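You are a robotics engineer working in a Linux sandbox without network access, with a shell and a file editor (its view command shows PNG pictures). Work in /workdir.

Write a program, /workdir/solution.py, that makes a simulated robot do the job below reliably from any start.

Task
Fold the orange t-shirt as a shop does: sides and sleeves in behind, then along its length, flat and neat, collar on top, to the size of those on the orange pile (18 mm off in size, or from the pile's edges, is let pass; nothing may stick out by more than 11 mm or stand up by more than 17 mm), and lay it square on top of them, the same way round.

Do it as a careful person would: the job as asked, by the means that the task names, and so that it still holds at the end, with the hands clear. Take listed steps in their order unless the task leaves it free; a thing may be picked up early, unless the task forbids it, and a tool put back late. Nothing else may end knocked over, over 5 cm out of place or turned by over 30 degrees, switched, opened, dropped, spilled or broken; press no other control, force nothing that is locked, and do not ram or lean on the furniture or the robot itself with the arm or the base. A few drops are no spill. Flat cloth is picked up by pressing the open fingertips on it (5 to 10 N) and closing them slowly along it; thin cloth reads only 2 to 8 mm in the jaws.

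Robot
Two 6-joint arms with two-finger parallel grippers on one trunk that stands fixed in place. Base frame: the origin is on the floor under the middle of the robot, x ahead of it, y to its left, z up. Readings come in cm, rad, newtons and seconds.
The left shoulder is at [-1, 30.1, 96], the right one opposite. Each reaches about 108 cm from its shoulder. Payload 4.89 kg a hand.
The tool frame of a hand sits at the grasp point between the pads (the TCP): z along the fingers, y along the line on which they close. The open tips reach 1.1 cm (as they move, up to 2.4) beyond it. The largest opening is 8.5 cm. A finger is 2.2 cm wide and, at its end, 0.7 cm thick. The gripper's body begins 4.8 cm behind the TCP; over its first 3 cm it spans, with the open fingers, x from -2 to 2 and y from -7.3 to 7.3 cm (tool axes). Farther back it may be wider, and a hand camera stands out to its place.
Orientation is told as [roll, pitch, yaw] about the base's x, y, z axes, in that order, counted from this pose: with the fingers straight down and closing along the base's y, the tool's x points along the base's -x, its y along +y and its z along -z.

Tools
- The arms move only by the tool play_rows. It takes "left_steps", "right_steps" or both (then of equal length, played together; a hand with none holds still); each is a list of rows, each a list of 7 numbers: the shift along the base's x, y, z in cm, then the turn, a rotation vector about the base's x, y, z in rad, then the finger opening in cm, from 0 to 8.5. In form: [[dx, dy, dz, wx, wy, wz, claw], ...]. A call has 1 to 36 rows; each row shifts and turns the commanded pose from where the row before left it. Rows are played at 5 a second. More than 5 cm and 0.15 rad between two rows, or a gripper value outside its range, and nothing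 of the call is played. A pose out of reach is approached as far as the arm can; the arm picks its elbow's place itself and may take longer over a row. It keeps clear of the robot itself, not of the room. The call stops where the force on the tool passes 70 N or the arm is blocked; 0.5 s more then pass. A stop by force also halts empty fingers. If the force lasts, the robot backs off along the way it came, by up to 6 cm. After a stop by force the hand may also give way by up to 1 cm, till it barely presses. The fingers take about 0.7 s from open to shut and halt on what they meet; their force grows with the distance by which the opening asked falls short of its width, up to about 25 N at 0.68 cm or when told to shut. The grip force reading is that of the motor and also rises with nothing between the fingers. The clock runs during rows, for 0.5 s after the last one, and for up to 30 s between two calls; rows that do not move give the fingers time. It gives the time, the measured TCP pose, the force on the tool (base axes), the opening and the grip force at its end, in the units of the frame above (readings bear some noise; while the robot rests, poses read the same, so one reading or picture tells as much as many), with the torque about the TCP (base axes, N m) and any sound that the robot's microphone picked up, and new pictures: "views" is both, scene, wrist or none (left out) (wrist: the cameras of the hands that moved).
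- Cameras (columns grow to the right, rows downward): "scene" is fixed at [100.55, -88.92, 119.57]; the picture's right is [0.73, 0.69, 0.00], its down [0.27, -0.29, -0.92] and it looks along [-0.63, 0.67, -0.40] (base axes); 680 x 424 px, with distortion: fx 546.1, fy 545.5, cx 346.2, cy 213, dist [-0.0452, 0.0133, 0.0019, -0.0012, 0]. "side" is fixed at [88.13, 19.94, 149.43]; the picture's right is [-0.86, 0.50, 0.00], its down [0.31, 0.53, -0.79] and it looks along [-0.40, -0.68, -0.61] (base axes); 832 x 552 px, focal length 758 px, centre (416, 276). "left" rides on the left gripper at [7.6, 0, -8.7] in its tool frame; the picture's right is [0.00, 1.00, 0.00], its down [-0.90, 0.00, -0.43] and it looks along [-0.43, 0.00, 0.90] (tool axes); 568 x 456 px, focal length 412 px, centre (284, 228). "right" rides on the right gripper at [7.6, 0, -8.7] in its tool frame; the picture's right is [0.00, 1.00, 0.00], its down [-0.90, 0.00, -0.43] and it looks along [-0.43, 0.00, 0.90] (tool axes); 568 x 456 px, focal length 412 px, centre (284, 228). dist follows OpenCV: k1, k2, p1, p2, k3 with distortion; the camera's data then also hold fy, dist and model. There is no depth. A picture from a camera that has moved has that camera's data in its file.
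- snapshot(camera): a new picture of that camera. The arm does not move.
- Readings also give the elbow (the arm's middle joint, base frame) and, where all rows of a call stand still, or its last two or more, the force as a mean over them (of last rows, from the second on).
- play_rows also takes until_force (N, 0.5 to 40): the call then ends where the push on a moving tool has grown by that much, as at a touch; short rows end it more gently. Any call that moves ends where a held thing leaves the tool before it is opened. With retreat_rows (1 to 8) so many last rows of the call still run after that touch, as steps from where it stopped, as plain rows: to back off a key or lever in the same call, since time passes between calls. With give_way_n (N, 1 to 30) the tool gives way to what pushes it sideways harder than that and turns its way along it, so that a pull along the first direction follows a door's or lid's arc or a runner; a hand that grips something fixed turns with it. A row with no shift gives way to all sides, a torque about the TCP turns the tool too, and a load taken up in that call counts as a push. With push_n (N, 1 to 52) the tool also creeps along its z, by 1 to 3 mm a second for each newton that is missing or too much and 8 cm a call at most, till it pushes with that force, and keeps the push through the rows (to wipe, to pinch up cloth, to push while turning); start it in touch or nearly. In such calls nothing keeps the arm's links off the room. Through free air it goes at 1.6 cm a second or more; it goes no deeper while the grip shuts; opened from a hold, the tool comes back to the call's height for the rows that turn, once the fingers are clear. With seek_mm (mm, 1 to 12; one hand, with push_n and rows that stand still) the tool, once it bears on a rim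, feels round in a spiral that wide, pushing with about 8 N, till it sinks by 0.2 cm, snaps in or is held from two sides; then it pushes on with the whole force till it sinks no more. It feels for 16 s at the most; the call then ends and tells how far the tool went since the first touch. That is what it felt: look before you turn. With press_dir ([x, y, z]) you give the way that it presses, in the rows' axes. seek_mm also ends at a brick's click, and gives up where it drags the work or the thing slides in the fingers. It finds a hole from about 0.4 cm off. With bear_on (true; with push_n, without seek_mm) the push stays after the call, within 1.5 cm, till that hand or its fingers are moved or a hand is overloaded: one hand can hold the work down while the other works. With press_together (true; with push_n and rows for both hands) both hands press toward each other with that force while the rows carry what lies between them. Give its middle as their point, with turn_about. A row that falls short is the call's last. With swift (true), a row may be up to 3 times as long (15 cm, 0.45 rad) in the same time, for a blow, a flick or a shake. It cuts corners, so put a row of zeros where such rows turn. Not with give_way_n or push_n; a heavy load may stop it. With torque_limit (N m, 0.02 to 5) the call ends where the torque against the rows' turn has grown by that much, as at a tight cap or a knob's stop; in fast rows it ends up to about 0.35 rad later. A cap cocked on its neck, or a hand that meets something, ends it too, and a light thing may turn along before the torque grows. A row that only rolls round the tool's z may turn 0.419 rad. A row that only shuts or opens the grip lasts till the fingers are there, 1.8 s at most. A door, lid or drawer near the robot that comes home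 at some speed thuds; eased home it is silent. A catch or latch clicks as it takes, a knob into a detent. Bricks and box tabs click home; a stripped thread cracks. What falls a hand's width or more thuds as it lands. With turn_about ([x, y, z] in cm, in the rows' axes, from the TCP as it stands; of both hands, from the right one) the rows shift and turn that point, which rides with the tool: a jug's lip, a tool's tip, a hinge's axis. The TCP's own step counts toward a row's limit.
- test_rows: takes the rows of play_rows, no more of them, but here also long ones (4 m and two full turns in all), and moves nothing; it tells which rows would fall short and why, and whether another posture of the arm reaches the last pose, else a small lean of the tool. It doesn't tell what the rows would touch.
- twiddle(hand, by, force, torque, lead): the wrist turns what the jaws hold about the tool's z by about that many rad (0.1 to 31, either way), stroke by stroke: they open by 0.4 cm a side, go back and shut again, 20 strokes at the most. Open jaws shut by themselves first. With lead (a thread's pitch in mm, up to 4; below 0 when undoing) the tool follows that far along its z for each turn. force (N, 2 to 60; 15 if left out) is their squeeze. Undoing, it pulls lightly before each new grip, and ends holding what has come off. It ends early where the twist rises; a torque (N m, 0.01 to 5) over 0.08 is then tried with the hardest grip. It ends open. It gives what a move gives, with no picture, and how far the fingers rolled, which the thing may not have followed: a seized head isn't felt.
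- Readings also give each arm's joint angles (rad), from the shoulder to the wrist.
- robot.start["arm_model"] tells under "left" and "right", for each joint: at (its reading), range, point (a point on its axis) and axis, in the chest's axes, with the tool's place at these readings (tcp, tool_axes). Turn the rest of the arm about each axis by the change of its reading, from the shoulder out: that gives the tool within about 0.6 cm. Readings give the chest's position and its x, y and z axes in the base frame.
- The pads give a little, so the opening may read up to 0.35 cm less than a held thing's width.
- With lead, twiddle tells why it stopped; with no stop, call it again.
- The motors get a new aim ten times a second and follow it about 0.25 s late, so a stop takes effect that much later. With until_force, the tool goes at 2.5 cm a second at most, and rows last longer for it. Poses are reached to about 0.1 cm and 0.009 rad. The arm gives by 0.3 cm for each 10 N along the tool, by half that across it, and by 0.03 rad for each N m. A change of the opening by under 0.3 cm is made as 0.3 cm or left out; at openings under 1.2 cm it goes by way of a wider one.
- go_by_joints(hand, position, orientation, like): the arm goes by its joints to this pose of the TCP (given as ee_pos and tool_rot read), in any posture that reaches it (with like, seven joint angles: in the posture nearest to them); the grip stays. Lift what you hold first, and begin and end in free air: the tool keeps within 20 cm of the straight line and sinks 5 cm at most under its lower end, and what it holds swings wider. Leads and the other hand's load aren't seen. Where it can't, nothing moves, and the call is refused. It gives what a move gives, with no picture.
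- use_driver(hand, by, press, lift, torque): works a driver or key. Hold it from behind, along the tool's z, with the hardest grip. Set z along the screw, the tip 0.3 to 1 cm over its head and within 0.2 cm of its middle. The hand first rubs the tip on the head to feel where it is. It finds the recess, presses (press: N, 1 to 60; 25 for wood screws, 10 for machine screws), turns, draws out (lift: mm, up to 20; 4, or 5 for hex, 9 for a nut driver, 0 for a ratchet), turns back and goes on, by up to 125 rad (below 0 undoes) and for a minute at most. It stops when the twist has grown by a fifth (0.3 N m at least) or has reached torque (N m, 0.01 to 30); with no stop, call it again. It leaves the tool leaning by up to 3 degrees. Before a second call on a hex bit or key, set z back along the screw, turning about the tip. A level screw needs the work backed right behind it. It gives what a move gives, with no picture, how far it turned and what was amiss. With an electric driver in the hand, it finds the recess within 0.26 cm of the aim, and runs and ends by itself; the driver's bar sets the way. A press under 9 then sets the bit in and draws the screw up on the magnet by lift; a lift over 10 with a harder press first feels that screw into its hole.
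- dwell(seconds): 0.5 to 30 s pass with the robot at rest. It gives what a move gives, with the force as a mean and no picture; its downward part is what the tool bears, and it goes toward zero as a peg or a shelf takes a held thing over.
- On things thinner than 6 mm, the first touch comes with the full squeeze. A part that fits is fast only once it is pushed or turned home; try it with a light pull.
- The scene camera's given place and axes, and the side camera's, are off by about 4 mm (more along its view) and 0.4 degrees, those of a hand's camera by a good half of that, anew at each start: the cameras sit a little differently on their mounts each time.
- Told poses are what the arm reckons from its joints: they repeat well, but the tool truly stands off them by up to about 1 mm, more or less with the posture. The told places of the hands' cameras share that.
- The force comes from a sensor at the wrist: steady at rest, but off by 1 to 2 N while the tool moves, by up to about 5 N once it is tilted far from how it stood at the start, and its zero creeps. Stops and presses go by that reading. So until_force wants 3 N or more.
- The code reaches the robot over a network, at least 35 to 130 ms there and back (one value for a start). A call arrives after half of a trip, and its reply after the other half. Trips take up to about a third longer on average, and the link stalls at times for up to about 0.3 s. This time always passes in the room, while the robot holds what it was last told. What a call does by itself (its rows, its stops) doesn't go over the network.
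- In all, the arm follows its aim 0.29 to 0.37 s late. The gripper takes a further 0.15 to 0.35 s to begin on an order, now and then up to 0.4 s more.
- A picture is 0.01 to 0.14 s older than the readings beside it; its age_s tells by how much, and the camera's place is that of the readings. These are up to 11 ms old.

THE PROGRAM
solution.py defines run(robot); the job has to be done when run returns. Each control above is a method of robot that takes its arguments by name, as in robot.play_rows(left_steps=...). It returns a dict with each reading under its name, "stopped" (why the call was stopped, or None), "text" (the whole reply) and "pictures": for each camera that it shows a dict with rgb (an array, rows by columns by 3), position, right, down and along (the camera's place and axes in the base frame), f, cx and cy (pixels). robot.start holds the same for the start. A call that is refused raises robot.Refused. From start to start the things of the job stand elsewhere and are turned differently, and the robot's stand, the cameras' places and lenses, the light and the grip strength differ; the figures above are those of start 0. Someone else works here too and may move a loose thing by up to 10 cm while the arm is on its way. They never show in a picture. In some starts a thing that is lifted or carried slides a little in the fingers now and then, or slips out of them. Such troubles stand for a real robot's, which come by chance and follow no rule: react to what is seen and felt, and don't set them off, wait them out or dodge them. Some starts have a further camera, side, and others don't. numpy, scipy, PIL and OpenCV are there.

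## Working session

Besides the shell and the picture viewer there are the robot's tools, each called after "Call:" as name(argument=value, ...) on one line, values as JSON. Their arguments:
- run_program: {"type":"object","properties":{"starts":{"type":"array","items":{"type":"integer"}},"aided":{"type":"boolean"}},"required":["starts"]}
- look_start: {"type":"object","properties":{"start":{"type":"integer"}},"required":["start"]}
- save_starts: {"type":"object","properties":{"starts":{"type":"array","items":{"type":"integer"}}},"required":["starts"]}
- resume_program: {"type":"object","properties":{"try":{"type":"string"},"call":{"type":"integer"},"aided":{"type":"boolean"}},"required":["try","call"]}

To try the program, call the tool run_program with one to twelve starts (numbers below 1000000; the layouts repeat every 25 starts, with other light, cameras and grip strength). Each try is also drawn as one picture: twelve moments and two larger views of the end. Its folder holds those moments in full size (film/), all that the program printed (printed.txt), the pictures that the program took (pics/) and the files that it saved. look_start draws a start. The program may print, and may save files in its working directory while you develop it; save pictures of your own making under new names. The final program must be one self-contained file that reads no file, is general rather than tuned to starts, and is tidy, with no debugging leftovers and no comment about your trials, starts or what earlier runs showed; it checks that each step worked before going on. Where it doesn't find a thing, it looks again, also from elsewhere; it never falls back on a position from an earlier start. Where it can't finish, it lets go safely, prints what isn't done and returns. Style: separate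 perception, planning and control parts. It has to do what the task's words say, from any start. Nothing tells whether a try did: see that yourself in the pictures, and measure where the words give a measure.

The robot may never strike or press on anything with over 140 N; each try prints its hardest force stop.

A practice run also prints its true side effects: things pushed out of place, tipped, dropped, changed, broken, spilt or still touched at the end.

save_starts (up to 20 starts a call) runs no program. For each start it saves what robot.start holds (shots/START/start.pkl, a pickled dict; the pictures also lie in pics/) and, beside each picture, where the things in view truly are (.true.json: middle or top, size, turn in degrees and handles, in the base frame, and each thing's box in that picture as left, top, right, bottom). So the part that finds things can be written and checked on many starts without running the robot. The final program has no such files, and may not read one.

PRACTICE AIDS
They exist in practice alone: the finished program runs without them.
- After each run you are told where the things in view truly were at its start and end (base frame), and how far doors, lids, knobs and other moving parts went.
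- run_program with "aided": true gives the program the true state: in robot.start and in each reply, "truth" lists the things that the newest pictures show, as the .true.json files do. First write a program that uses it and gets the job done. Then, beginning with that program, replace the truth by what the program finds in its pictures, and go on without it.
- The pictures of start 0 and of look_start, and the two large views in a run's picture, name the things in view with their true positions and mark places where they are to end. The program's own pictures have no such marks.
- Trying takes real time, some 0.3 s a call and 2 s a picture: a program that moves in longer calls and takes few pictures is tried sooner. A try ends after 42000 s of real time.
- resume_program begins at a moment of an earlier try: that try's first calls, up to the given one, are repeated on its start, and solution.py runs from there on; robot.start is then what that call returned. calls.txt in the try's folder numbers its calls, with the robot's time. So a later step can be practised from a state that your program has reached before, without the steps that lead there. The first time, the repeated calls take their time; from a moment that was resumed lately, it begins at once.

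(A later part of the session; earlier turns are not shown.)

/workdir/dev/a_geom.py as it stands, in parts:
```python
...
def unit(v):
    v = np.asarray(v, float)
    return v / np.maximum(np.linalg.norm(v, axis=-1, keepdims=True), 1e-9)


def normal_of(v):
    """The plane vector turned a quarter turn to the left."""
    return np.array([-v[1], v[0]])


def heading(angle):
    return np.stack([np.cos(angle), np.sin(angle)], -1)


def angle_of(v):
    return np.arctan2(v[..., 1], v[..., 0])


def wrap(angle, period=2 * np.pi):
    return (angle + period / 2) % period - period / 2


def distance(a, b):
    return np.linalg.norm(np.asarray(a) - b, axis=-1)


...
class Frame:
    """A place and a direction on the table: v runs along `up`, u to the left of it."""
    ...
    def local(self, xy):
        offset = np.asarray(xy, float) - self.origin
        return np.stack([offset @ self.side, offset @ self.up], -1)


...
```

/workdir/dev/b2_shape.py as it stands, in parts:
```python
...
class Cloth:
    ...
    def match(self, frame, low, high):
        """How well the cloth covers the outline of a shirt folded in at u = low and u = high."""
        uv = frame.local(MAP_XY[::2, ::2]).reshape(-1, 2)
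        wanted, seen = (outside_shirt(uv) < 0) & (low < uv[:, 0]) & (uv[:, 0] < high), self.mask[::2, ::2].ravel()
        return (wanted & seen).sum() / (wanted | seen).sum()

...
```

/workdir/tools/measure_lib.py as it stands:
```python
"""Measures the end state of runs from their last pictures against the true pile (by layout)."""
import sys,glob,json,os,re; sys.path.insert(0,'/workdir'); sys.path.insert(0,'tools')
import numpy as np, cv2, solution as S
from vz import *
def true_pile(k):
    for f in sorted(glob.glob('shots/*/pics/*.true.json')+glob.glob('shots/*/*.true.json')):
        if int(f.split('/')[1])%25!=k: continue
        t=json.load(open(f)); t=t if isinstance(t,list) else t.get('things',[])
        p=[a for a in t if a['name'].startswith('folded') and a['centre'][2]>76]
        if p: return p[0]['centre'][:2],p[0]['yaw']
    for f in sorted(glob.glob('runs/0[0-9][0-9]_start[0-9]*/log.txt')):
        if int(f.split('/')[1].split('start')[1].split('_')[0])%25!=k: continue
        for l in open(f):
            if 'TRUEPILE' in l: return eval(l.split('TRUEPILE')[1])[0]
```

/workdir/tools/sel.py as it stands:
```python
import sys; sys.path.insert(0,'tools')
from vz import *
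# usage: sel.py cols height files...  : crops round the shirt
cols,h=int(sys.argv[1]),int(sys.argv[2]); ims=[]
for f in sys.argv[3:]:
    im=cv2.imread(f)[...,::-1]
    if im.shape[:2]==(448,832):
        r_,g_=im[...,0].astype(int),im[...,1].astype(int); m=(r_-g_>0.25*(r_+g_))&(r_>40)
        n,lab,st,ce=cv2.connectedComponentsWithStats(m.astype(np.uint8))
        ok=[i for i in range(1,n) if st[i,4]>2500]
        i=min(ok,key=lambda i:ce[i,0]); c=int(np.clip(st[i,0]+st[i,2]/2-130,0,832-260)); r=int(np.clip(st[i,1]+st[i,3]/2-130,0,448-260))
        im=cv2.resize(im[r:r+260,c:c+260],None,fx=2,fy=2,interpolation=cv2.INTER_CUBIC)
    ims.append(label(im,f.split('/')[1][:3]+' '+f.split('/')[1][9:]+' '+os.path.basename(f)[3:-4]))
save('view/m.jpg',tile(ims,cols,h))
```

View /workdir/view/m.jpg

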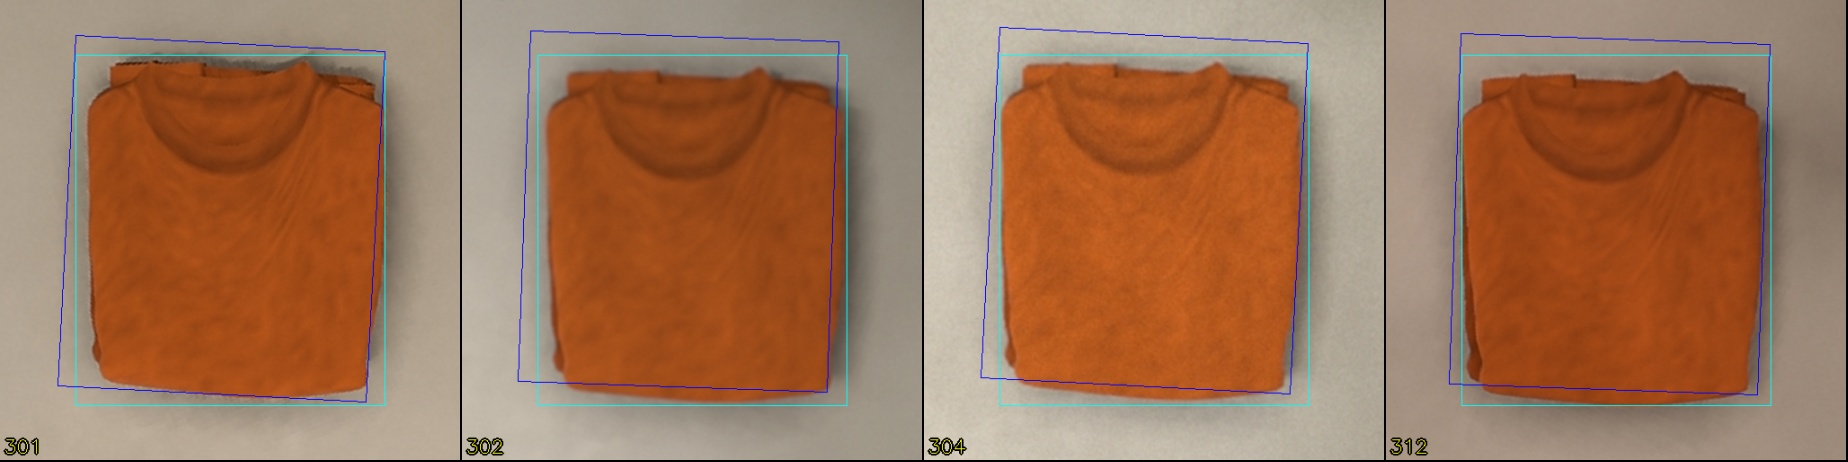

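```bash
cd /workdir && cat > /tmp/hn.py <<'EOF'
import sys,re,glob; sys.path.insert(0,'tools')
import measure_lib as M, numpy as np, solution as S
T={312:([79.6,-11.4],[86.5,-2.9],[90.2,-10.4],[92.4,-7.0]),306:([81.3,-30.8],[90.4,-24.3],[91.2,-31.4],[93.3,-28.4]),301:([58.3,-34.1],[70.9,-34.5],[64.9,-44.7],[69.7,-39.1]),
302:([55.1,-30.8],[65,-21.7],[67.1,-31],[66.7,-28.6]),303:([56.4,-36.6],[68.3,-34.1],[65.2,-43.5],[68.2,-39.1]),304:([48.5,-38.6],[59.6,-33.4],[59.6,-43.8],[60.8,-38]),305:([49.2,-29.3],[61.5,-24],[62.4,-32.5],[60.7,-29.7]),
307:([51.2,-15.2],[63.7,-18.3],[59.5,-24.1],[60.3,-22.1]),308:([41,-20.8],[51.9,-18.4],[52.5,-27.5],[52.2,-22.1]),309:([64,-18],[73.4,-16.5],[72.6,-28.1],[74.7,-20.9]),310:([57.4,-24.4],[66.3,-17.1],[70.3,-26],[67.2,-19.7])}
for n,P in sorted(T.items()):
    c,yaw=M.true_pile(n%25); F=S.Frame(c,S.heading(np.radians(yaw+90))); print(n,'mid,hemL,hemR,neck',F.local(P).round(1).tolist())
print()
for f in sorted(glob.glob('runs/04[0-2]_start*/log.txt')):
    row=[]
    for l in open(f):
        m=re.match(r'\s+truth \d+ (sidefold|drawing|lengthfold|placed) (.*)',l)
        if not m: continue
        t=eval(m[2]); H=np.array(t['own_corners'])[:2,:2]; N=np.array(t['neck'][:2]); C=np.array(t['corners'])[:,:2]
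        if m[1] in('sidefold','drawing'): row=['strip %.1f'%S.distance(H.mean(0),N)]; continue
        fold=C[np.argsort(-S.distance(C,N))[:2]]; up=S.normal_of(S.unit(fold[0]-fold[1])); up*=np.sign(up@(N-fold[0])); F=S.Frame(fold.mean(0),up)
        far=np.sort(F.local(C)[:,1])[2:]
        row.append(f"{m[1][:3]} hem {F.local(H)[:,1].round(1)} far {far.round(1)} neck {F.local(N)[1]:.1f} w {S.distance(*fold):.1f}")
        if m[1]=='placed' and len(row)==3: print(f[5:17],*row,sep=' | ')
EOF
python3 /tmp/hn.py
```

```text
301 mid,hemL,hemR,neck [[0.0, -0.8], [4.4, 11.1], [-7.3, 9.3], [-0.3, 11.7]]
302 mid,hemL,hemR,neck [[0.0, -0.4], [5.8, 11.7], [-3.7, 11.0], [-1.3, 11.3]]
303 mid,hemL,hemR,neck [[0.3, -0.9], [4.6, 10.5], [-5.2, 8.9], [-0.4, 11.2]]
304 mid,hemL,hemR,neck [[0.1, -0.9], [4.3, 10.6], [-6.1, 9.7], [-0.4, 11.4]]
305 mid,hemL,hemR,neck [[-0.5, -0.8], [2.6, 12.2], [-5.9, 11.7], [-2.9, 10.5]]
306 mid,hemL,hemR,neck [[-0.8, -1.4], [4.8, 8.3], [-2.4, 8.4], [0.4, 10.8]]
307 mid,hemL,hemR,neck [[0.8, -0.1], [3.8, 12.4], [-3.3, 11.3], [-1.2, 11.1]]
308 mid,hemL,hemR,neck [[-0.2, -0.6], [2.6, 10.2], [-6.5, 11.1], [-1.1, 10.6]]
309 mid,hemL,hemR,neck [[-0.3, -1.1], [4.2, 7.3], [-7.0, 10.3], [0.5, 10.0]]
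310 mid,hemL,hemR,neck [[-0.1, -0.7], [3.4, 10.3], [-6.4, 10.7], [0.6, 10.2]]
312 mid,hemL,hemR,neck [[-0.5, -1.5], [4.3, 8.4], [-4.1, 8.6], [-2.0, 12.0]]

040_start202 | strip 46.9 | len hem [20.8 21.5] far [21.5 22.2] neck 21.2 w 20.2 | pla hem [21.6 22. ] far [21.6 22.1] neck 21.8 w 20.5
040_start205 | strip 46.5 | len hem [20.2 20.2] far [19.8 22. ] neck 22.4 w 20.5 | pla hem [21.4 21.3] far [21.8 23. ] neck 23.2 w 19.9
040_start206 | strip 46.1 | len hem [21.2 21.3] far [21.1 21.6] neck 22.3 w 20.9 | pla hem [ 6.  20.5] far [17.6 20.1] neck 20.6 w 22.5
040_start210 | strip 47.1 | len hem [22.2 21.1] far [21.4 22.4] neck 22.7 w 21.4 | pla hem [22.2 21.5] far [21.4 22.5] neck 22.8 w 22.4
040_start218 | strip 46.3 | len hem [21.8 21.3] far [21.3 22.4] neck 20.8 w 20.7 | pla hem [22.3 22.5] far [20.9 22.6] neck 21.3 w 20.7
040_start219 | strip 46.0 | len hem [21.5 21.7] far [22.6 23.2] neck 21.4 w 19.8 | pla hem [21.6 22.5] far [22.4 22.7] neck 21.5 w 20.2
040_start221 | strip 45.2 | len hem [19.5 20.8] far [20.1 21.4] neck 21.6 w 21.9 | pla hem [ 4.3 20.5] far [18.1 21.2] neck 19.8 w 22.5
040_start223 | strip 46.6 | len hem [22.3 20.5] far [21.3 22.3] neck 22.2 w 20.9 | pla hem [22.5 21.1] far [20.9 21.2] neck 22.4 w 21.1
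041_start231 | strip 45.8 | len hem [20.2 20.3] far [20.5 22.2] neck 18.9 w 20.2 | pla hem [21.5 21.2] far [21.  21.2] neck 22.5 w 20.8
041_start232 | strip 46.5 | len hem [21.1 22.5] far [21.6 22.7] neck 22.0 w 20.5 | pla hem [21.9 23. ] far [21.7 22.9] neck 22.5 w 21.0
041_start234 | strip 45.9 | len hem [20.5 23.3] far [21.  24.1] neck 21.7 w 20.5 | pla hem [20.9 23.7] far [21.  22.6] neck 22.0 w 20.4
041_start239 | strip 46.1 | len hem [21.  19.5] far [19.9 22.9] neck 22.0 w 21.5 | pla hem [21.2 19.9] far [20.4 24.1] neck 22.7 w 21.3
041_start241 | strip 46.7 | len hem [23.1 20.8] far [21.7 22.7] neck 22.1 w 20.4 | pla hem [23.5 22. ] far [21.1 23.1] neck 22.7 w 20.4
041_start246 | strip 46.6 | len hem [22.9 21. ] far [21.5 22.8] neck 22.6 w 20.8 | pla hem [23.  21.8] far [21.3 22.6] neck 22.8 w 21.2
041_start246 | strip 46.2 | len hem [21.3 21.2] far [22.  22.8] neck 21.9 w 20.0 | pla hem [22.  21.9] far [21.4 22.7] neck 22.3 w 20.0
041_start249 | strip 45.9 | len hem [20.3 21.1] far [21.7 21.9] neck 21.3 w 22.0 | pla hem [19.8 20.9] far [19.9 22.2] neck 21.8 w 22.2
041_start256 | strip 46.7 | len hem [21.7 21.2] far [21.9 22.6] neck 21.0 w 20.5 | pla hem [22.8 22.8] far [22.6 23. ] neck 22.1 w 20.9
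042_start277 | strip 46.2 | len hem [21.  21.2] far [21.  21.5] neck 21.3 w 19.8 | pla hem [22.  21.7] far [21.9 22.2] neck 21.7 w 20.0
042_start280 | strip 45.9 | len hem [22.3 19.7] far [21.7 22.1] neck 22.6 w 21.3 | pla hem [22.  21.2] far [22.3 22.4] neck 22.9 w 21.5
042_start280 | strip 45.0 | len hem [20.7 20.4] far [21.7 22.3] neck 20.9 w 20.8 | pla hem [21.8 20.7] far [21.3 22.4] neck 21.5 w 21.3
042_start281 | strip 47.0 | len hem [22.2 21. ] far [22.  22.3] neck 22.1 w 20.1 | pla hem [22.4 21. ] far [21.9 21.9] neck 22.6 w 20.1
042_start282 | strip 46.9 | len hem [22.5 21. ] far [22.4 22.5] neck 21.6 w 20.7 | pla hem [22.5 22.6] far [21.8 23.3] neck 22.1 w 21.6
042_start283 | strip 46.0 | len hem [21.3 20.7] far [21.7 22.4] neck 21.7 w 21.1 | pla hem [21.8 20.5] far [21.9 23. ] neck 21.9 w 21.8
042_start284 | strip 46.2 | len hem [20.7 20.7] far [20.6 22.4] neck 21.3 w 21.4 | pla hem [21.5 21.2] far [21.6 22.6] neck 21.8 w 21.3
042_start285 | strip 46.8 | len hem [22.1 22.6] far [22.7 23. ] neck 21.4 w 21.1 | pla hem [21.8 22.7] far [21.9 22.7] neck 21.4 w 21.5
042_start285 | strip 46.4 | len hem [20.9 20.4] far [21.6 22.4] neck 23.0 w 21.3 | pla hem [21.5 20.9] far [20.8 22.9] neck 23.2 w 21.1
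042_start289 | strip 46.7 | len hem [22.8 21. ] far [21.5 22. ] neck 21.5 w 19.3 | pla hem [23.3 21.6] far [21.2 23.1] neck 22.1 w 19.5
042_start292 | strip 46.2 | len hem [21.2 21.6] far [21.5 21.6] neck 22.1 w 21.3 | pla hem [21.1 21.8] far [20.6 21.8] neck 22.3 w 22.2
042_start292 | strip 46.3 | len hem [20.7 20.2] far [21.9 22.1] neck 22.5 w 20.0 | pla hem [21.1 19.8] far [21.4 22.1] neck 22.2 w 21.2
042_start292 | strip 46.4 | len hem [22.3 19.9] far [21.2 22.2] neck 22.0 w 20.3 | pla hem [22.6 21.4] far [21.  21.9] neck 22.5 w 20.1
042_start296 | strip 46.3 | len hem [20.9 20.4] far [20.6 21.9] neck 22.0 w 21.4 | pla hem [-0.  20.6] far [21.6 23.7] neck 23.5 w 25.7
042_start296 | strip 46.0 | len hem [20.6 21. ] far [20.7 21.6] neck 21.4 w 21.6 | pla hem [21.7 21.6] far [20.6 21.5] neck 21.7 w 21.6
```

```bash
cd /workdir && cat tools/lenf.py; python3 tools/lenf.py 38 | cut -c1-250
```

```text
import re,glob,sys,ast,numpy as np
sys.path.insert(0,'/workdir'); import solution as S
num=lambda s:[float(x) for x in re.findall(r'-?\d+\.?\d*',s)]
rows=[]
for d in sorted(glob.glob('runs/0*')):
    if int(d[5:8])<int(sys.argv[1]): continue
    try: L=open(d+'/log.txt').read().split('\n')
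    except: continue
    for i,l in enumerate(L):
        if 'LOCATE' in l: n=num(l); f=S.Frame(n[:2],S.heading(np.radians(n[2])))
        if l.startswith('  truth'): t=ast.literal_eval(l[l.index('{'):])
        if l.startswith('MOVE length'):
            m=ast.literal_eval(l[l.index('{'):l.index('}')+1]); calls=[]; t2=None; dem=None
            for x in L[i+1:]:
                if x.startswith(('PUTDOWN','MOVE')): break
                if x.startswith('#') and 'L[' in x and 'R[' in x: calls.append([num(y) for y in re.findall(r'[LR](\[\S+ \S+ F\S+ o\S+ g\S+)',x)])
                if x.startswith('  truth') and not t2: t2=ast.literal_eval(x[x.index('{'):]); k=x.split()[1]
                if 'DEMAND' in x: dem=ast.literal_eval(x[x.index('{'):]); break
            if not dem: continue
            c=np.array(calls); j=[a for a in range(len(c)) if c[a,0,10]>8 or c[a,1,10]>8][-1]
            hem0=f.local(np.array(t['own_corners'])[:2,:2])[:,1]; hem=f.local(np.array(t2['own_corners'])[:2,:2])[:,1]
            nk0=f.local(t['neck'][:2]); nk=f.local(t2['neck'][:2])
            held=np.mean([f.local(v[0])[1] for v in m.values()]); tg=np.mean([f.local(v[1][:2])[1] for v in m.values()])
            rows.append((dem['the shoulders miss the hem'],f"{d[5:8]} {d[14:]} {k:>2} flaw {dem['the shoulders miss the hem']:5.2f} neck v {nk[1]:5.1f} z {t2['neck'][2]} expect {tg-(nk0[1]-held):4.1f} hem {hem0.round(1)}->{hem.round(1)} open {c[j,:,9]} g {c[j,0,10]} pitch {c[j-1,:,4]} {c[j,:,4]} yaw-diff {c[j,0,5]-c[j,1,5]:.2f} way {(-f.up).round(1)}"))
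for r in sorted(rows): print(r[1])
041 231 17 flaw -0.68 neck v   2.0 z 77.1 expect -0.9 hem [1.7 0.8]->[0.9 0.2] open [0.32 0.36] g 29.8 pitch [ 0.19 -0.19] [ 0.19 -0.19] yaw-diff 0.00 way [ 0.2 -1. ]
042 277  9 flaw -0.41 neck v   0.1 z 76.8 expect -0.7 hem [0.7 0.3]->[0.6 0.2] open [0.36 0.44] g 34.5 pitch [-0.18 -0.19] [-0.19 -0.18] yaw-diff -3.14 way [ 0.4 -0.9]
040 213 13 flaw -0.29 neck v   0.0 z 76.5 expect -0.5 hem [ 0.8 -0.2]->[ 0.3 -0.5] open [0.36 0.22] g 29.9 pitch [-0.18 -0.18] [-0.18 -0.17] yaw-diff -3.16 way [ 0.6 -0.8]
040 218  9 flaw -0.11 neck v   0.7 z 75.1 expect -0.3 hem [0.5 0.6]->[0.  0.1] open [0.15 0.34] g 33.9 pitch [-0.18 -0.18] [-0.17 -0.18] yaw-diff -3.14 way [ 0.5 -0.9]
042 280 19 flaw -0.11 neck v  -1.2 z 75.2 expect -0.4 hem [-0.6  2.6]->[-0.7  1.7] open [0.29 0.24] g 38.8 pitch [-0.19 -0.18] [-0.18 -0.18] yaw-diff -3.14 way [0.5 0.9]
042 292 33 flaw -0.02 neck v  -0.5 z 74.8 expect -0.5 hem [-0.5  1.1]->[-0.8  1.7] open [0.36 0.32] g 33.4 pitch [-0.19 -0.19] [-0.19 -0.18] yaw-diff -3.14 way [ 0.4 -0.9]
041 225 17 flaw  0.00 neck v  -0.1 z 74.9 expect -0.4 hem [0.8 2.2]->[0.2 1.7] open [0.29 0.44] g 40.1 pitch [-0.2   0.19] [-0.19  0.19] yaw-diff -0.01 way [0.2 1. ]
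040 219 10 flaw  0.03 neck v  -0.1 z 75.1 expect -0.3 hem [0.9 1. ]->[-0.1 -0.5] open [0.24 0.41] g 23.5 pitch [-0.2 -0.2] [-0.2 -0.2] yaw-diff -3.14 way [ 0.6 -0.8]
041 232 31 flaw  0.04 neck v   0.2 z 74.9 expect -0.4 hem [ 1.4 -0.2]->[ 1.  -0.1] open [0.48 0.16] g 4.8 pitch [ 0.18 -0.18] [ 0.18 -0.17] yaw-diff 0.00 way [ 0.6 -0.8]
042 281 33 flaw  0.04 neck v  -0.9 z 74.7 expect -0.9 hem [-0.3  1. ]->[-0.9  0.2] open [0.33 0.35] g 32.5 pitch [ 0.17 -0.18] [ 0.17 -0.17] yaw-diff -0.01 way [ 0.2 -1. ]
040 202  8 flaw  0.06 neck v  -0.5 z 75.3 expect -0.2 hem [ 0.6 -0.5]->[-0.2 -0.9] open [0.27 0.24] g 23.1 pitch [-0.17 -0.18] [-0.18 -0.17] yaw-diff -3.15 way [ 0.5 -0.9]
042 289 11 flaw  0.06 neck v   0.2 z 74.7 expect -0.1 hem [-0.7  0.8]->[-0.9  0.5] open [0.29 0.32] g 21.4 pitch [-0.18 -0.19] [-0.19 -0.18] yaw-diff -3.14 way [ 0.6 -0.8]
042 280 32 flaw  0.08 neck v   0.0 z 74.4 expect -0.2 hem [0.6 2.1]->[-0.1  0.9] open [0.33 0.29] g 38.4 pitch [-0.17 -0.17] [-0.17 -0.17] yaw-diff -3.14 way [ 0.6 -0.8]
041 249 15 flaw  0.09 neck v  -1.0 z 74.5 expect -0.5 hem [0.9 0.5]->[-0.  -0.5] open [0.43 0.32] g 27.8 pitch [ 0.16 -0.17] [ 0.17 -0.17] yaw-diff 0.00 way [ 0.6 -0.8]
042 292  8 flaw  0.11 neck v  -0.9 z 74.5 expect -1.0 hem [0.7 0.2]->[-0.  -0.1] open [0.32 0.27] g 34.0 pitch [-0.16 -0.16] [-0.16 -0.16] yaw-diff -3.14 way [ 0.6 -0.8]
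042 285 11 flaw  0.12 neck v  -2.3 z 74.7 expect -0.4 hem [ 0.2 -0.4]->[-1.4 -5. ] open [0.2  0.17] g 27.9 pitch [ 0.17 -0.22] [ 0.17 -0.17] yaw-diff 0.00 way [ 0.4 -0.9]
042 296 33 flaw  0.13 neck v  -0.3 z 74.6 expect -0.9 hem [0.7 0.4]->[0.6 0.1] open [0.39 0.39] g 33.2 pitch [-0.17 -0.18] [-0.18 -0.17] yaw-diff -3.16 way [ 0.5 -0.9]
040 215 11 flaw  0.17 neck v   0.8 z 74.8 expect -0.3 hem [0.6 0.6]->[-0.8  0.7] open [0.2  0.16] g 27.8 pitch [-0.17 -0.18] [-0.18 -0.17] yaw-diff -3.14 way [ 0.6 -0.8]
041 241 17 flaw  0.18 neck v  -0.3 z 75.4 expect -0.1 hem [-0.5  1.5]->[-1.2  1.1] open [0.23 0.33] g 40.2 pitch [-0.19 -0.2 ] [-0.21 -0.2 ] yaw-diff -3.14 way [ 0.4 -0.9]
041 234  8 flaw  0.21 neck v  -0.0 z 74.7 expect  0.0 hem [ 1.5 -0.5]->[ 0.5 -1.3] open [0.32 0.29] g 37.5 pitch [-0.17 -0.17] [-0.17 -0.17] yaw-diff -3.14 way [ 0.6 -0.8]
042 292 22 flaw  0.30 neck v  -1.5 z 74.8 expect -1.2 hem [0.2 0.6]->[0.4 0.8] open [0.32 0.36] g 33.9 pitch [ 0.16 -0.26] [ 0.16 -0.16] yaw-diff 0.00 way [ 0.5 -0.8]
041 246 10 flaw  0.32 neck v  -1.1 z 74.8 expect -1.0 hem [-0.9  1.5]->[-1.4  0.7] open [0.35 0.41] g 22.7 pitch [-0.18 -0.19] [-0.19 -0.18] yaw-diff -3.13 way [ 0.5 -0.9]
042 283  8 flaw  0.32 neck v   0.3 z 74.6 expect -0.5 hem [1.  1.4]->[0.6 1.4] open [0.41 0.44] g 26.8 pitch [-0.16 -0.16] [-0.16 -0.16] yaw-diff -3.14 way [ 0.7 -0.7]
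041 246 22 flaw  0.44 neck v  -0.3 z 74.6 expect -0.7 hem [0.9 0.7]->[0.4 0.3] open [0.35 0.41] g 22.7 pitch [-0.18 -0.19] [-0.19 -0.18] yaw-diff -3.14 way [ 0.5 -0.9]
042 296 11 flaw  0.45 neck v  -0.5 z 74.5 expect -1.3 hem [-0.1  0.6]->[0.1 0.4] open [0.15 0.36] g 40.3 pitch [-0.16 -0.17] [-0.16 -0.16] yaw-diff -3.15 way [ 0.5 -0.9]
040 206 12 flaw  0.52 neck v  -0.9 z 74.9 expect -0.7 hem [ 0.8 -0. ]->[ 1.1 -0.1] open [0.24 0.35] g 38.6 pitch [-0.19 -0.19] [-0.19 -0.17] yaw-diff -3.16 way [0.9 0.5]
041 232 20 flaw  0.59 neck v  -0.9 z 74.9 expect -0.1 hem [ 1.9 -0.7]->[ 1.3 -1.6] open [0.39 0.21] g 27.3 pitch [ 0.16 -0.22] [ 0.17 -0.16] yaw-diff 0.00 way [ 0.6 -0.8]
040 210 14 flaw  0.64 neck v  -1.6 z 74.8 expect -1.4 hem [-0.7  0.6]->[-1.  -0.4] open [0.24 0.36] g 26.9 pitch [ 0.17 -0.17] [ 0.17 -0.17] yaw-diff -0.01 way [ 0.5 -0.9]
041 256 13 flaw  0.64 neck v  -0.2 z 74.7 expect  0.0 hem [ 0.1 -0.1]->[-0.4 -1. ] open [0.19 0.24] g 39.6 pitch [-0.19 -0.18] [-0.13 -0.18] yaw-diff -3.15 way [ 0.8 -0.6]
040 205 14 flaw  0.65 neck v  -1.3 z 74.2 expect -0.3 hem [0.5 0.9]->[0.6 1.1] open [0.31 0.31] g 26.7 pitch [-0.2 -0.2] [-0.2  -0.19] yaw-diff -3.15 way [ 0.5 -0.9]
042 284 23 flaw  0.65 neck v  -0.6 z 74.7 expect -0.8 hem [ 1.1 -0. ]->[ 0.4 -0.4] open [0.42 0.34] g 19.8 pitch [-0.16 -0.17] [-0.17 -0.16] yaw-diff -3.15 way [ 0.6 -0.8]
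040 221  8 flaw  0.67 neck v  -0.9 z 74.5 expect -0.5 hem [1.9 0.2]->[ 1.7 -0.7] open [0.29 0.33] g 33.0 pitch [-0.17 -0.18] [-0.18 -0.17] yaw-diff -3.15 way [ 0.5 -0.9]
042 285 27 flaw  0.69 neck v  -1.8 z 74.7 expect -2.1 hem [0.5 0.8]->[0.3 0.6] open [0.56 0.39] g 20.5 pitch [ 0.17 -0.18] [ 0.18 -0.18] yaw-diff 0.00 way [ 0.5 -0.9]
040 206 29 flaw  0.72 neck v  -1.3 z 74.7 expect -1.0 hem [0.6 0.8]->[-0.3 -0.2] open [0.32 0.32] g 38.3 pitch [ 0.18 -0.52] [ 0.14 -0.18] yaw-diff -0.01 way [ 0.5 -0.8]
040 223 10 flaw  0.72 neck v  -0.4 z 74.8 expect -0.7 hem [-0.5  1.9]->[-0.4  1. ] open [0.28 0.28] g 37.6 pitch [-0.18 -0.18] [-0.18 -0.18] yaw-diff -3.15 way [ 0.8 -0.6]
042 284 14 flaw  0.74 neck v  -1.4 z 74.8 expect -0.8 hem [3.3 0.8]->[2.3 0.1] open [0.42 0.3 ] g 19.8 pitch [-0.17 -0.18] [-0.17 -0.17] yaw-diff -3.14 way [ 0.7 -0.8]
042 282 10 flaw  0.77 neck v  -1.0 z 76.4 expect -1.0 hem [-0.1  0.6]->[-1.7 -0.7] open [0.29 0.23] g 38.0 pitch [-0.2 -0.2] [-0.2 -0.2] yaw-diff -3.14 way [ 0.6 -0.8]
042 296 22 flaw  0.87 neck v  -1.0 z 74.3 expect -1.0 hem [0.4 1. ]->[0.2 0.5] open [0.33 0.36] g 40.8 pitch [-0.17 -0.17] [-0.17 -0.17] yaw-diff -3.14 way [ 0.5 -0.8]
042 275 17 flaw  0.89 neck v  -2.3 z 74.2 expect -0.8 hem [0.1 1.3]->[0.1 1.4] open [0.16 0.36] g 40.6 pitch [-0.8   0.15] [-0.15  0.06] yaw-diff -0.61 way [0.2 1. ]
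041 239  9 flaw  0.94 neck v  -0.7 z 74.6 expect -1.0 hem [0.5 1.5]->[0.1 1.1] open [0.36 0.44] g 34.9 pitch [-0.17 -0.18] [-0.18 -0.17] yaw-diff -3.14 way [ 0.6 -0.8]
040 200 14 flaw  0.99 neck v  -1.6 z 74.5 expect -0.6 hem [0.8 0.2]->[-0.8 -0.6] open [0.23 0.23] g 40.8 pitch [-0.18 -0.18] [-0.14 -0.17] yaw-diff -3.18 way [ 0.9 -0.5]
042 284 34 flaw  1.05 neck v  -1.9 z 74.9 expect -1.4 hem [ 0.1 -0.7]->[-0.3 -1.1] open [0.27 0.34] g 20.2 pitch [-0.16 -0.16] [-0.15 -0.16] yaw-diff -3.15 way [ 0.6 -0.8]
041 242 14 flaw  1.10 neck v  -0.0 z 74.9 expect -0.3 hem [ 0.9 -0.3]->[0.7 0.3] open [0.35 0.33] g 20.9 pitch [ 0.18 -0.53] [ 0.18 -0.18] yaw-diff 0.00 way [ 0.4 -0.9]
041 242 32 flaw  1.11 neck v   0.3 z 76.3 expect  0.0 hem [4.1 1.7]->[3.2 0.5] open [0.33 0.28] g 20.7 pitch [-0.18 -0.18] [-0.18 -0.17] yaw-diff -3.15 way [ 0.4 -0.9]
042 287 12 flaw  1.29 neck v  -2.8 z 74.2 expect -0.9 hem [0.7 0.4]->[ 0.3 -0. ] open [0.43 0.25] g 21.8 pitch [ 0.15 -0.8 ] [ 0.07 -0.15] yaw-diff -0.62 way [ 0.5 -0.9]
```

```bash
cd /workdir && cat > tools/place.py <<'EOF'
import re,glob,sys,ast,numpy as np
sys.path.insert(0,'/workdir'); import solution as S
np.set_printoptions(suppress=True,sign=' ',floatmode='fixed',precision=1)
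num=lambda s:[float(x) for x in re.findall(r'-?\d+\.?\d*',s)]
def summ(F,C):
    c=F.local(np.array(C)[:,:2]); c=c[np.argsort(c[:,1])]; near=c[:2][np.argsort(-c[:2,0])]; return np.array([c[:2,0].mean(),c[2:,0].mean(),near[0,1],near[1,1]]),c
out=[]
for d in sorted(glob.glob('runs/0*')):
    if int(d[5:8])<int(sys.argv[1]): continue
    try: L=open(d+'/log.txt').read().split('\n')
    except: continue
    for i,l in enumerate(L):
        if l.startswith('  BOX'): n=num(l); pk=S.Frame(n[:2],S.heading(np.radians(n[2]))); ps=n[3:5]
        if l.startswith('  PILE'): n=num(l); pl=S.Frame(n[:2],S.heading(np.radians(n[2]+90)))
        if l.startswith('  truth'): t=ast.literal_eval(l[l.index('{'):])
        if l.startswith('MOVE stack'):
            calls=[]; t2=None; m=ast.literal_eval(l[l.index('{'):l.index('}')+1])
            for x in L[i+1:]:
                if x.startswith(('PUTDOWN','MOVE')): break
                if x.startswith('#') and 'L[' in x and 'R[' in x: calls.append([num(y) for y in re.findall(r'[LR](\[\S+ \S+ F\S+ o\S+ g\S+)',x)])
                if x.startswith('  truth'): t2=ast.literal_eval(x[x.index('{'):]); k=x.split()[1]; break
            if not t2: continue
            c=np.array(calls); j=[a for a in range(len(c)) if c[a,0,10]>8 or c[a,1,10]>8][-1]
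            lean=lambda j,F:np.array([F.local(F.origin+S.Rotation.from_euler('xyz',c[j,h,3:6]).apply((0,0,-1))[:2]) for h in (0,1)])
            j0=[a for a in range(j) if c[a,0,2]<80 and c[a,0,9]<2][-1]
            a,ca=summ(pk,t['corners']); b,cb=summ(pl,t2['corners'])
            if np.abs(np.abs(cb)-(10.5,11)).max()>2.7: continue
            out.append((lean(j,pl)[:,1].mean(),f"{d[5:8]} {d[14:]} L{int(d[14:])%25:<2} {k:>2} table {a} pile {b} change {b-a} lean u,v {lean(j,pl).mean(0)} at scoop {lean(j0,pk).mean(0)} swing {np.degrees(S.wrap(S.angle_of(pl.up)-S.angle_of(pk.up))):.0f}",a,b))
for o in sorted(out,key=lambda o:o[0]): print(o[1])
A=np.array([o[2] for o in out]);B=np.array([o[3] for o in out]); np.set_printoptions(precision=2); print('u fold, u collar, v foldL, v foldR');print(A.mean(0),A.std(0));print(B.mean(0),B.std(0));print((B-A).mean(0),(B-A).std(0))
EOF
python3 tools/place.py 40
```

```text
Traceback (most recent call last):
  File "/workdir/tools/place.py", line 23, in <module>
    c=np.array(calls); j=[a for a in range(len(c)) if c[a,0,10]>8 or c[a,1,10]>8][-1]
                         ~~~~~~~~~~~~~~~~~~~~~~~~~~~~~~~~~~~~~~~~~~~~~~~~~~~~~~~~^^^^
IndexError: list index out of range
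```

```bash
cd /workdir && sed -i 's/if c\[a,0,10\]>8 or c\[a,1,10\]>8\]/if c[a,0,9]<2.2 and c[a,1,9]<2.2]/' tools/place.py && python3 tools/place.py 40
```

```text
Traceback (most recent call last):
  File "/workdir/tools/place.py", line 23, in <module>
    c=np.array(calls); j=[a for a in range(len(c)) if c[a,0,9]<2.2 and c[a,1,9]<2.2][-1]
                         ~~~~~~~~~~~~~~~~~~~~~~~~~~~~~~~~~~~~~~~~~~~~~~~~~~~~~~~~~~~^^^^
IndexError: list index out of range
```

```bash
cd /workdir && sed -i 's/            if not t2: continue/            if not t2 or len(calls)<6: continue/' tools/place.py && python3 tools/place.py 40; grep -A14 "MOVE stack" runs/042_start281/log.txt | cut -c1-260
```

```text
040 213 L13 14 table [  0.0   0.4 -10.7 -10.5] pile [  1.1   0.3  -9.8 -12.0] change [ 1.1 -0.2  0.9 -1.5] lean u,v [ 0.0 -0.0] at scoop [ 0.0 -0.3] swing 46
042 283 L8   9 table [  0.2   0.0 -11.6 -11.9] pile [ -0.3  -0.2 -11.8 -11.4] change [-0.6 -0.2 -0.2  0.5] lean u,v [-0.0 -0.0] at scoop [ 0.0 -0.3] swing 42
042 285 L10 12 table [ -0.3   0.5 -11.0 -10.6] pile [  0.2   0.5 -10.8 -10.8] change [ 0.4  0.0  0.3 -0.2] lean u,v [-0.0 -0.0] at scoop [ 0.0 -0.3] swing 78
041 232 L7  32 table [  0.7   0.3 -10.5 -11.3] pile [  1.7  -0.1  -9.8 -11.5] change [ 0.9 -0.4  0.8 -0.2] lean u,v [ 0.0  0.0] at scoop [ 0.0 -0.3] swing 24
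041 239 L14 10 table [ -0.2   0.3 -12.4 -10.9] pile [ -1.3   0.6 -13.6 -10.5] change [-1.0  0.4 -1.2  0.4] lean u,v [ 0.0  0.0] at scoop [ 0.0 -0.2] swing 83
040 210 L10 15 table [  0.3  -0.2 -12.1 -11.2] pile [ -0.2  -0.2 -12.6 -11.1] change [-0.5 -0.0 -0.5  0.1] lean u,v [-0.0  0.0] at scoop [-0.0 -0.3] swing 82
042 280 L5  33 table [  0.7  -0.1 -10.6 -11.7] pile [ -0.1   0.4 -11.5 -11.3] change [-0.9  0.5 -0.9  0.4] lean u,v [-0.0  0.0] at scoop [ 0.0 -0.3] swing 63
040 215 L15 12 table [  0.3   0.8 -10.0 -11.3] pile [ -0.8  -1.0 -12.2 -11.6] change [-1.0 -1.8 -2.2 -0.3] lean u,v [-0.0  0.0] at scoop [ 0.0 -0.2] swing 63
042 285 L10 28 table [  0.3   0.4 -11.9 -11.7] pile [  0.7   0.8 -11.4 -12.0] change [ 0.4  0.4  0.5 -0.4] lean u,v [-0.0  0.0] at scoop [ 0.0 -0.3] swing 83
041 232 L7  21 table [  0.5  -0.5 -11.0 -11.4] pile [  2.1  -0.3 -10.5 -12.5] change [ 1.5  0.2  0.5 -1.1] lean u,v [ 0.0  0.0] at scoop [-0.0 -0.3] swing 27
042 280 L5  20 table [ -0.4   0.8 -11.4 -10.4] pile [  0.5   0.7 -11.2 -11.6] change [ 0.9 -0.2  0.1 -1.1] lean u,v [-0.0  0.0] at scoop [-0.0 -0.2] swing -51
041 249 L24 16 table [  0.5   0.5 -10.4 -10.7] pile [ -0.2   0.5 -11.1  -9.5] change [-0.8  0.0 -0.8  1.2] lean u,v [ 0.0  0.0] at scoop [ 0.0 -0.3] swing 47
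042 284 L9  24 table [  0.8  -0.6 -11.5 -10.7] pile [  0.8  -0.4 -11.3 -11.3] change [ 0.0  0.2  0.2 -0.6] lean u,v [-0.0  0.0] at scoop [ 0.0 -0.3] swing 30
042 289 L14 12 table [  0.4   0.9 -11.4 -10.3] pile [ -0.2   0.3 -11.3 -10.3] change [-0.6 -0.7  0.1 -0.1] lean u,v [ 0.0  0.0] at scoop [ 0.0 -0.3] swing 85
040 218 L18 10 table [  0.3  -0.3 -10.8 -10.6] pile [ -0.5   0.1 -12.1  -9.8] change [-0.8  0.4 -1.4  0.7] lean u,v [ 0.0  0.0] at scoop [ 0.0 -0.3] swing 73
042 277 L2  10 table [  0.5   1.3 -10.9 -10.3] pile [ -0.5   1.4 -11.4 -10.2] change [-1.0  0.1 -0.4  0.2] lean u,v [-0.0  0.0] at scoop [-0.0 -0.3] swing 83
040 219 L19 11 table [ -0.2  -0.1 -11.3 -10.9] pile [ -0.4   0.4 -11.8 -10.9] change [-0.2  0.5 -0.5 -0.0] lean u,v [-0.0  0.0] at scoop [ 0.0 -0.3] swing 50
040 205 L5  15 table [ -0.2   1.1 -10.8 -11.0] pile [  0.4   1.0 -11.4 -11.6] change [ 0.5 -0.1 -0.5 -0.6] lean u,v [-0.0  0.0] at scoop [ 0.0 -0.3] swing 71
040 202 L2   9 table [  0.3   0.3 -10.1 -10.8] pile [  0.2   0.9 -11.4 -11.1] change [-0.1  0.6 -1.3 -0.4] lean u,v [-0.0  0.0] at scoop [-0.0 -0.3] swing 76
042 282 L7  11 table [ -0.3   0.1 -10.8 -10.4] pile [  1.8   0.2  -9.6 -11.7] change [ 2.0  0.1  1.1 -1.3] lean u,v [-0.0  0.0] at scoop [-0.0 -0.3] swing 25
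041 241 L16 18 table [  0.4   0.0 -11.5 -11.2] pile [  0.1   0.2 -12.5 -10.8] change [-0.3  0.2 -1.0  0.4] lean u,v [-0.0  0.0] at scoop [ 0.0 -0.3] swing 51
040 223 L23 11 table [  0.4   0.5 -11.8 -11.4] pile [  0.2   0.6 -12.1 -11.3] change [-0.2  0.1 -0.3  0.1] lean u,v [-0.1  0.0] at scoop [ 0.0 -0.2] swing 57
042 275 L0  19 table [  0.1   0.2 -11.5 -11.5] pile [  1.0   0.5 -12.0 -13.2] change [ 0.8  0.3 -0.5 -1.7] lean u,v [-0.2  0.1] at scoop [-0.1 -0.2] swing -58
041 225 L0  19 table [  0.4  -1.0 -10.9 -11.8] pile [  1.6  -0.5 -10.3 -11.9] change [ 1.2  0.6  0.5 -0.0] lean u,v [-0.2  0.1] at scoop [-0.0 -0.3] swing -64
040 200 L0  16 table [  1.2   0.1 -11.3 -12.5] pile [  1.7   0.0  -9.2 -11.3] change [ 0.6 -0.1  2.1  1.1] lean u,v [-0.2  0.1] at scoop [ 0.2  0.1] swing 50
042 281 L6  34 table [  0.1  -0.1 -11.5 -11.2] pile [ -0.4   0.3 -11.7 -11.0] change [-0.5  0.4 -0.2  0.2] lean u,v [-0.2  0.2] at scoop [ 0.0 -0.2] swing 85
041 231 L6  18 table [ -0.2  -0.1 -11.5  -9.7] pile [  1.5   0.6 -10.2 -10.8] change [ 1.7  0.7  1.3 -1.1] lean u,v [-0.2  0.2] at scoop [ 0.0 -0.3] swing 87
041 256 L6  14 table [  0.2  -0.3 -10.2 -10.0] pile [ -1.2  -0.8 -12.2 -11.3] change [-1.5 -0.5 -2.0 -1.3] lean u,v [-0.2  0.2] at scoop [ 0.3 -0.1] swing 36
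042 296 L21 12 table [ -0.2   0.2 -11.3 -11.2] pile [ -1.3  -0.0 -11.5 -10.3] change [-1.0 -0.3 -0.2  0.9] lean u,v [-0.2  0.2] at scoop [ 0.0 -0.3] swing 54
042 296 L21 34 table [  0.3  -0.8 -10.7 -11.2] pile [  0.2   0.3 -10.6 -11.3] change [-0.1  1.1  0.1 -0.0] lean u,v [-0.2  0.2] at scoop [-0.0 -0.2] swing 52
041 246 L21 23 table [  0.3   0.1 -11.7 -11.1] pile [  0.8  -0.2 -10.8 -11.0] change [ 0.5 -0.3  0.9  0.0] lean u,v [-0.2  0.2] at scoop [ 0.0 -0.2] swing 54
041 246 L21 11 table [ -0.1  -0.3 -11.4 -11.8] pile [ -0.7  -0.1 -11.4 -10.7] change [-0.6  0.2 -0.1  1.1] lean u,v [-0.2  0.2] at scoop [ 0.0 -0.2] swing 53
042 292 L17 34 table [  0.3   0.3 -10.9 -11.4] pile [ -0.5   1.1 -11.4 -11.1] change [-0.8  0.8 -0.5  0.3] lean u,v [-0.1  0.2] at scoop [ 0.0 -0.3] swing 45
042 292 L17  9 table [  0.7   0.4 -11.0 -11.5] pile [  1.6   0.2 -10.2 -11.9] change [ 0.9 -0.2  0.8 -0.4] lean u,v [-0.1  0.2] at scoop [ 0.0 -0.2] swing 31
u fold, u collar, v foldL, v foldR
[  0.24   0.15 -11.12 -11.06] [ 0.36  0.51  0.55  0.59]
[  0.27   0.24 -11.26 -11.20] [ 0.94  0.52  0.93  0.72]
[ 0.03  0.09 -0.14 -0.13] [ 0.89  0.50  0.91  0.75]
MOVE stack {'left': ([73.5, -5.9], [88.6, -21.5, 80.3]), 'right': ([58.3, -9.0], [90.5, -36.9, 80.3])} way [0.99 0.12] slack 0.0
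#491 [11782s] t=1186.2 n=26   L[74.3,-8.6,80.2] [-0.08,-0.2,-2.93] F[0.5,1.2,0.3] o5.33 g0.1 R[58.6,-11.9,80.2] [0.08,-0.19,0.19] F[0.0,0.7,0.2] o5.72 g0.0
#492 [11800s] t=1188.3 n=7 {'until_force': 10.0}  L[74.3,-8.6,76.8] [-0.09,-0.2,-2.93] F[-0.1,1.1,1.5] o5.35 g0.0 R[58.6,-11.9,76.7] [0.08,-0.19,0.19] F[0.1,0.8,1.4] o5.72 g0.8
#493 [11826s] t=1189.7 n=3 {'push_n': 10.0}  L[74.2,-8.6,76.6] [-0.09,-0.19,-2.93] F[1.3,1.1,6.8] o5.4 g1.2 R[58.6,-11.9,76.5] [0.08,-0.19,0.19] F[-1.0,0.9,7.2] o5.8 g2.0
#494 [11888s] t=1192.0 n=5   L[73.9,-6.7,77.1] [-0.17,-0.19,-2.92] F[-0.2,-0.6,5.3] o0.75 g11.9 R[58.3,-10.2,77.0] [0.31,-0.2,0.17] F[0.2,1.7,6.5] o0.85 g23.6
#495 [12006s] t=1198.3 n=28   L[70.7,-23.0,101.4] [0.1,-0.31,-1.47] F[0.0,-0.5,-0.2] o0.68 g9.4 R[73.0,-39.5,101.6] [-0.01,-0.18,1.7] F[0.3,1.5,0.7] o0.68 g19.1
#496 [12063s] t=1201.6 n=13   L[87.8,-20.4,82.2] [0.39,-0.53,-1.56] F[-1.6,-2.1,1.8] o0.68 g9.2 R[90.5,-37.3,82.7] [0.0,-0.19,1.69] F[0.1,0.8,1.0] o0.72 g19.0
#497 [12094s] t=1203.6 n=6   L[87.8,-20.4,83.3] [0.39,-0.53,-1.56] F[-1.2,-0.9,0.3] o8.07 g0.1 R[90.5,-37.3,82.8] [0.0,-0.19,1.69] F[0.6,0.4,0.5] o8.05 g0.0
#498 [12105s] t=1205.7 n=7   L[87.7,-20.4,92.2] [0.44,-0.56,-1.58] F[-1.5,-2.1,0.5] o8.07 g0.1 R[90.5,-37.3,91.8] [0.0,-0.19,1.69] F[0.3,0.1,0.1] o8.05 g0.0
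#499 [12108s] t=1211.0 n=23   L[44.0,56.1,118.4] [-0.0,-0.01,0.0] F[-0.3,0.4,0.0] o8.07 g0.0
#500 [12110s] t=1214.5 n=14   R[76.0,-20.2,115.8] [-0.0,0.12,-0.0] F[1.1,-0.8,0.2] o8.53 g0.0
#501 snap right
#502 [12112s] t=1216.3 n=4   R[69.7,-27.1,116.4] [-0.0,0.03,0.0] F[0.7,0.4,-0.1] o8.53 g0.2
#503 snap right
#504 [12114s] t=1217.9 n=4   R[76.9,-36.1,116.1] [0.0,0.15,-0.0] F[0.3,0.4,0.4] o8.53 g0.1
```

```bash
cd /workdir && python3 tools/sel.py 8 230 runs/047_start310/raw*.png runs/047_start307/raw*.png; grep -B4 -A1 "passed its limit" runs/0[0-9]*/log.txt | cut -c1-330 | tail -50
```

```text
runs/037_start176/log.txt-#303 [6705s] t=657.9 n=6   R[44.0,-26.4,118.5] [0.0,-0.0,0.0] F[0.2,0.4,-0.2] o8.53 g0.1
runs/037_start176/log.txt-#304 [6708s] t=661.6 n=15   L[35.9,28.6,80.0] [0.0,-0.0,-1.46] F[0.3,0.0,-0.5] o4.63 g0.1
runs/037_start176/log.txt-#305 [6719s] t=663.7 n=7 {'until_force': 6.0}  L[36.0,28.6,76.5] [0.0,-0.0,-1.46] F[1.3,0.2,0.1] o4.63 g0.0
runs/037_start176/log.txt-#306 [6720s] t=665.0 n=3 {'push_n': 6.0}  L[36.0,28.7,76.1] [0.0,0.0,-1.46] F[1.0,0.3,6.5] o4.63 g0.5
runs/037_start176/log.txt:#307 [6776s] t=667.5 n=4  stopped in row 4 (left hand): the force on the tool passed its limit at 77 N (the readings are from after the stop); the commanded pose is now the measured one L[35.9,28.6,76.4] [-0.0,0.0,-1.46] F[0.5,0.3,-0.7] o0.36 g29.6
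runs/037_start176/log.txt-#308 [6910s] t=673.5 n=26   L[63.5,55.2,132.4] [0.0,0.0,-1.57] F[0.4,0.1,-1.0] o0.36 g29.8
--
runs/040_start213/log.txt-#51 [1206s] t=100.9 n=12   R[44.0,-38.3,118.4] [0.0,0.0,0.0] F[0.2,-0.2,-0.2] o8.53 g0.1
runs/040_start213/log.txt-#52 [1208s] t=104.4 n=14   L[35.9,40.9,80.0] [0.0,-0.0,1.4] F[-0.6,-0.7,0.3] o4.61 g0.1
runs/040_start213/log.txt-#53 [1218s] t=106.5 n=7 {'until_force': 6.0}  L[35.9,40.9,76.5] [0.0,-0.0,1.4] F[-0.6,-0.6,0.1] o4.61 g0.1
runs/040_start213/log.txt-#54 [1232s] t=107.8 n=3 {'push_n': 6.0}  L[35.9,40.9,76.2] [0.0,-0.0,1.4] F[-0.9,-0.6,6.9] o4.64 g0.2
runs/040_start213/log.txt:#55 [1294s] t=111.0 n=4  stopped in row 4 (left hand): the force on the tool passed its limit at 86 N (the readings are from after the stop); the commanded pose is now the measured one L[36.0,40.9,76.6] [0.0,0.0,1.4] F[1.7,0.8,3.7] o0.36 g29.6
runs/040_start213/log.txt:#56 [1306s] t=111.6 n=23  stopped in row 1 (left hand): the force on the tool passed its limit at 78 N (the readings are from after the stop); the commanded pose is now the measured one L[35.9,40.9,76.5] [0.0,0.0,1.4] F[-0.1,-0.4,1.9] o0.36 g30.1
runs/040_start213/log.txt:PUTDOWN stopped in row 1 (left hand): the force on the tool passed its limit at 78 N (the readings are from after the stop); the commanded pose is now the measured one
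runs/040_start213/log.txt-#57 [1350s] t=115.8 n=4   L[35.9,40.9,76.5] [0.0,-0.0,1.4] F[-0.4,-0.3,0.3] o4.97 g0.0
--
runs/040_start215/log.txt-MOVE side {'left': ([34.9, 29.6], [80.3, 30.9, 75.3]), 'right': ([65.8, 14.7], [86.2, -2.4, 75.3])} way [0.98 0.17] slack 0.5
runs/040_start215/log.txt-#51 [1238s] t=104.1 n=13   L[34.9,29.7,80.0] [-0.0,-0.0,-1.07] F[0.0,0.1,0.7] o4.6 g0.0 R[65.8,14.7,79.9] [0.0,-0.0,0.46] F[0.1,0.1,0.4] o4.64 g0.0
runs/040_start215/log.txt-#52 [1261s] t=106.1 n=7 {'until_force': 6.0}  L[35.0,29.7,76.5] [-0.0,-0.0,-1.06] F[0.0,0.0,0.2] o4.6 g0.1 R[65.8,14.7,76.4] [0.0,-0.0,0.46] F[-0.3,-0.1,1.8] o4.64 g0.7
runs/040_start215/log.txt-#53 [1284s] t=107.4 n=3 {'push_n': 6.0}  L[35.0,29.6,76.1] [-0.0,0.0,-1.06] F[0.1,0.1,6.3] o4.6 g0.1 R[65.8,14.7,76.4] [0.0,-0.0,0.46] F[-0.9,-0.8,6.3] o4.64 g0.7
runs/040_start215/log.txt:#54 [1330s] t=109.7 n=4  stopped in row 3 (left hand): the force on the tool passed its limit at 71 N (the readings are from after the stop); the commanded pose is now the measured one L[35.0,29.6,76.4] [-0.0,0.0,-1.06] F[0.2,0.7,1.5] o0.52 g28.0 R[65.8,14.8,76.7] [-0.0,-0.0,0.46] F[-0.4,0.2,1.7] o0.4 g
runs/040_start215/log.txt-#55 [1440s] t=115.3 n=25   L[27.1,21.6,129.4] [0.0,0.0,-1.39] F[0.0,0.0,0.2] o0.48 g27.9 R[33.0,-11.8,129.3] [0.0,0.0,-1.4] F[0.2,0.5,-0.1] o0.4 g28.1
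--
runs/041_start232/log.txt-MOVE cuffs {'left': ([29.7, 58.9], [31.0, 59.0, 75.3]), 'right': ([61.3, 21.5], [31.0, 10.6, 75.3])} way [-1.  0.] slack 2.1
runs/041_start232/log.txt-#140 [2861s] t=308.8 n=22   L[29.6,58.8,79.9] [-0.0,0.0,-1.05] F[0.0,0.0,0.4] o4.6 g0.2 R[61.4,21.6,79.9] [0.0,0.0,2.41] F[0.3,-0.1,0.0] o4.65 g0.0
runs/041_start232/log.txt-#141 [2872s] t=310.9 n=7 {'until_force': 6.0}  L[29.6,58.8,76.4] [-0.0,0.0,-1.05] F[-0.1,-0.3,0.5] o4.6 g0.1 R[61.3,21.6,76.4] [0.0,0.0,2.41] F[0.1,0.3,1.5] o4.65 g0.1
runs/041_start232/log.txt-#142 [2888s] t=312.2 n=3 {'push_n': 6.0}  L[29.6,58.8,76.2] [0.0,0.0,-1.05] F[-0.3,-0.8,6.5] o4.6 g0.4 R[61.3,21.6,76.4] [0.0,0.0,2.41] F[-0.4,-0.1,5.0] o4.65 g0.5
runs/041_start232/log.txt:#143 [2925s] t=314.5 n=4  stopped in row 3 (left hand): the force on the tool passed its limit at 70 N (the readings are from after the stop); the commanded pose is now the measured one L[29.6,58.9,76.4] [-0.0,-0.0,-1.05] F[0.4,-0.5,0.8] o0.37 g27.6 R[61.4,21.6,76.7] [0.0,-0.0,2.41] F[0.1,-0.2,1.9] o0.3
runs/041_start232/log.txt-#144 [3008s] t=319.1 n=18   L[68.0,59.0,112.4] [0.0,0.0,-1.57] F[-0.3,-0.3,0.0] o0.37 g27.9 R[67.9,10.4,112.4] [-0.08,-0.06,1.57] F[0.1,-0.6,-0.3] o0.39 g10.6
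```

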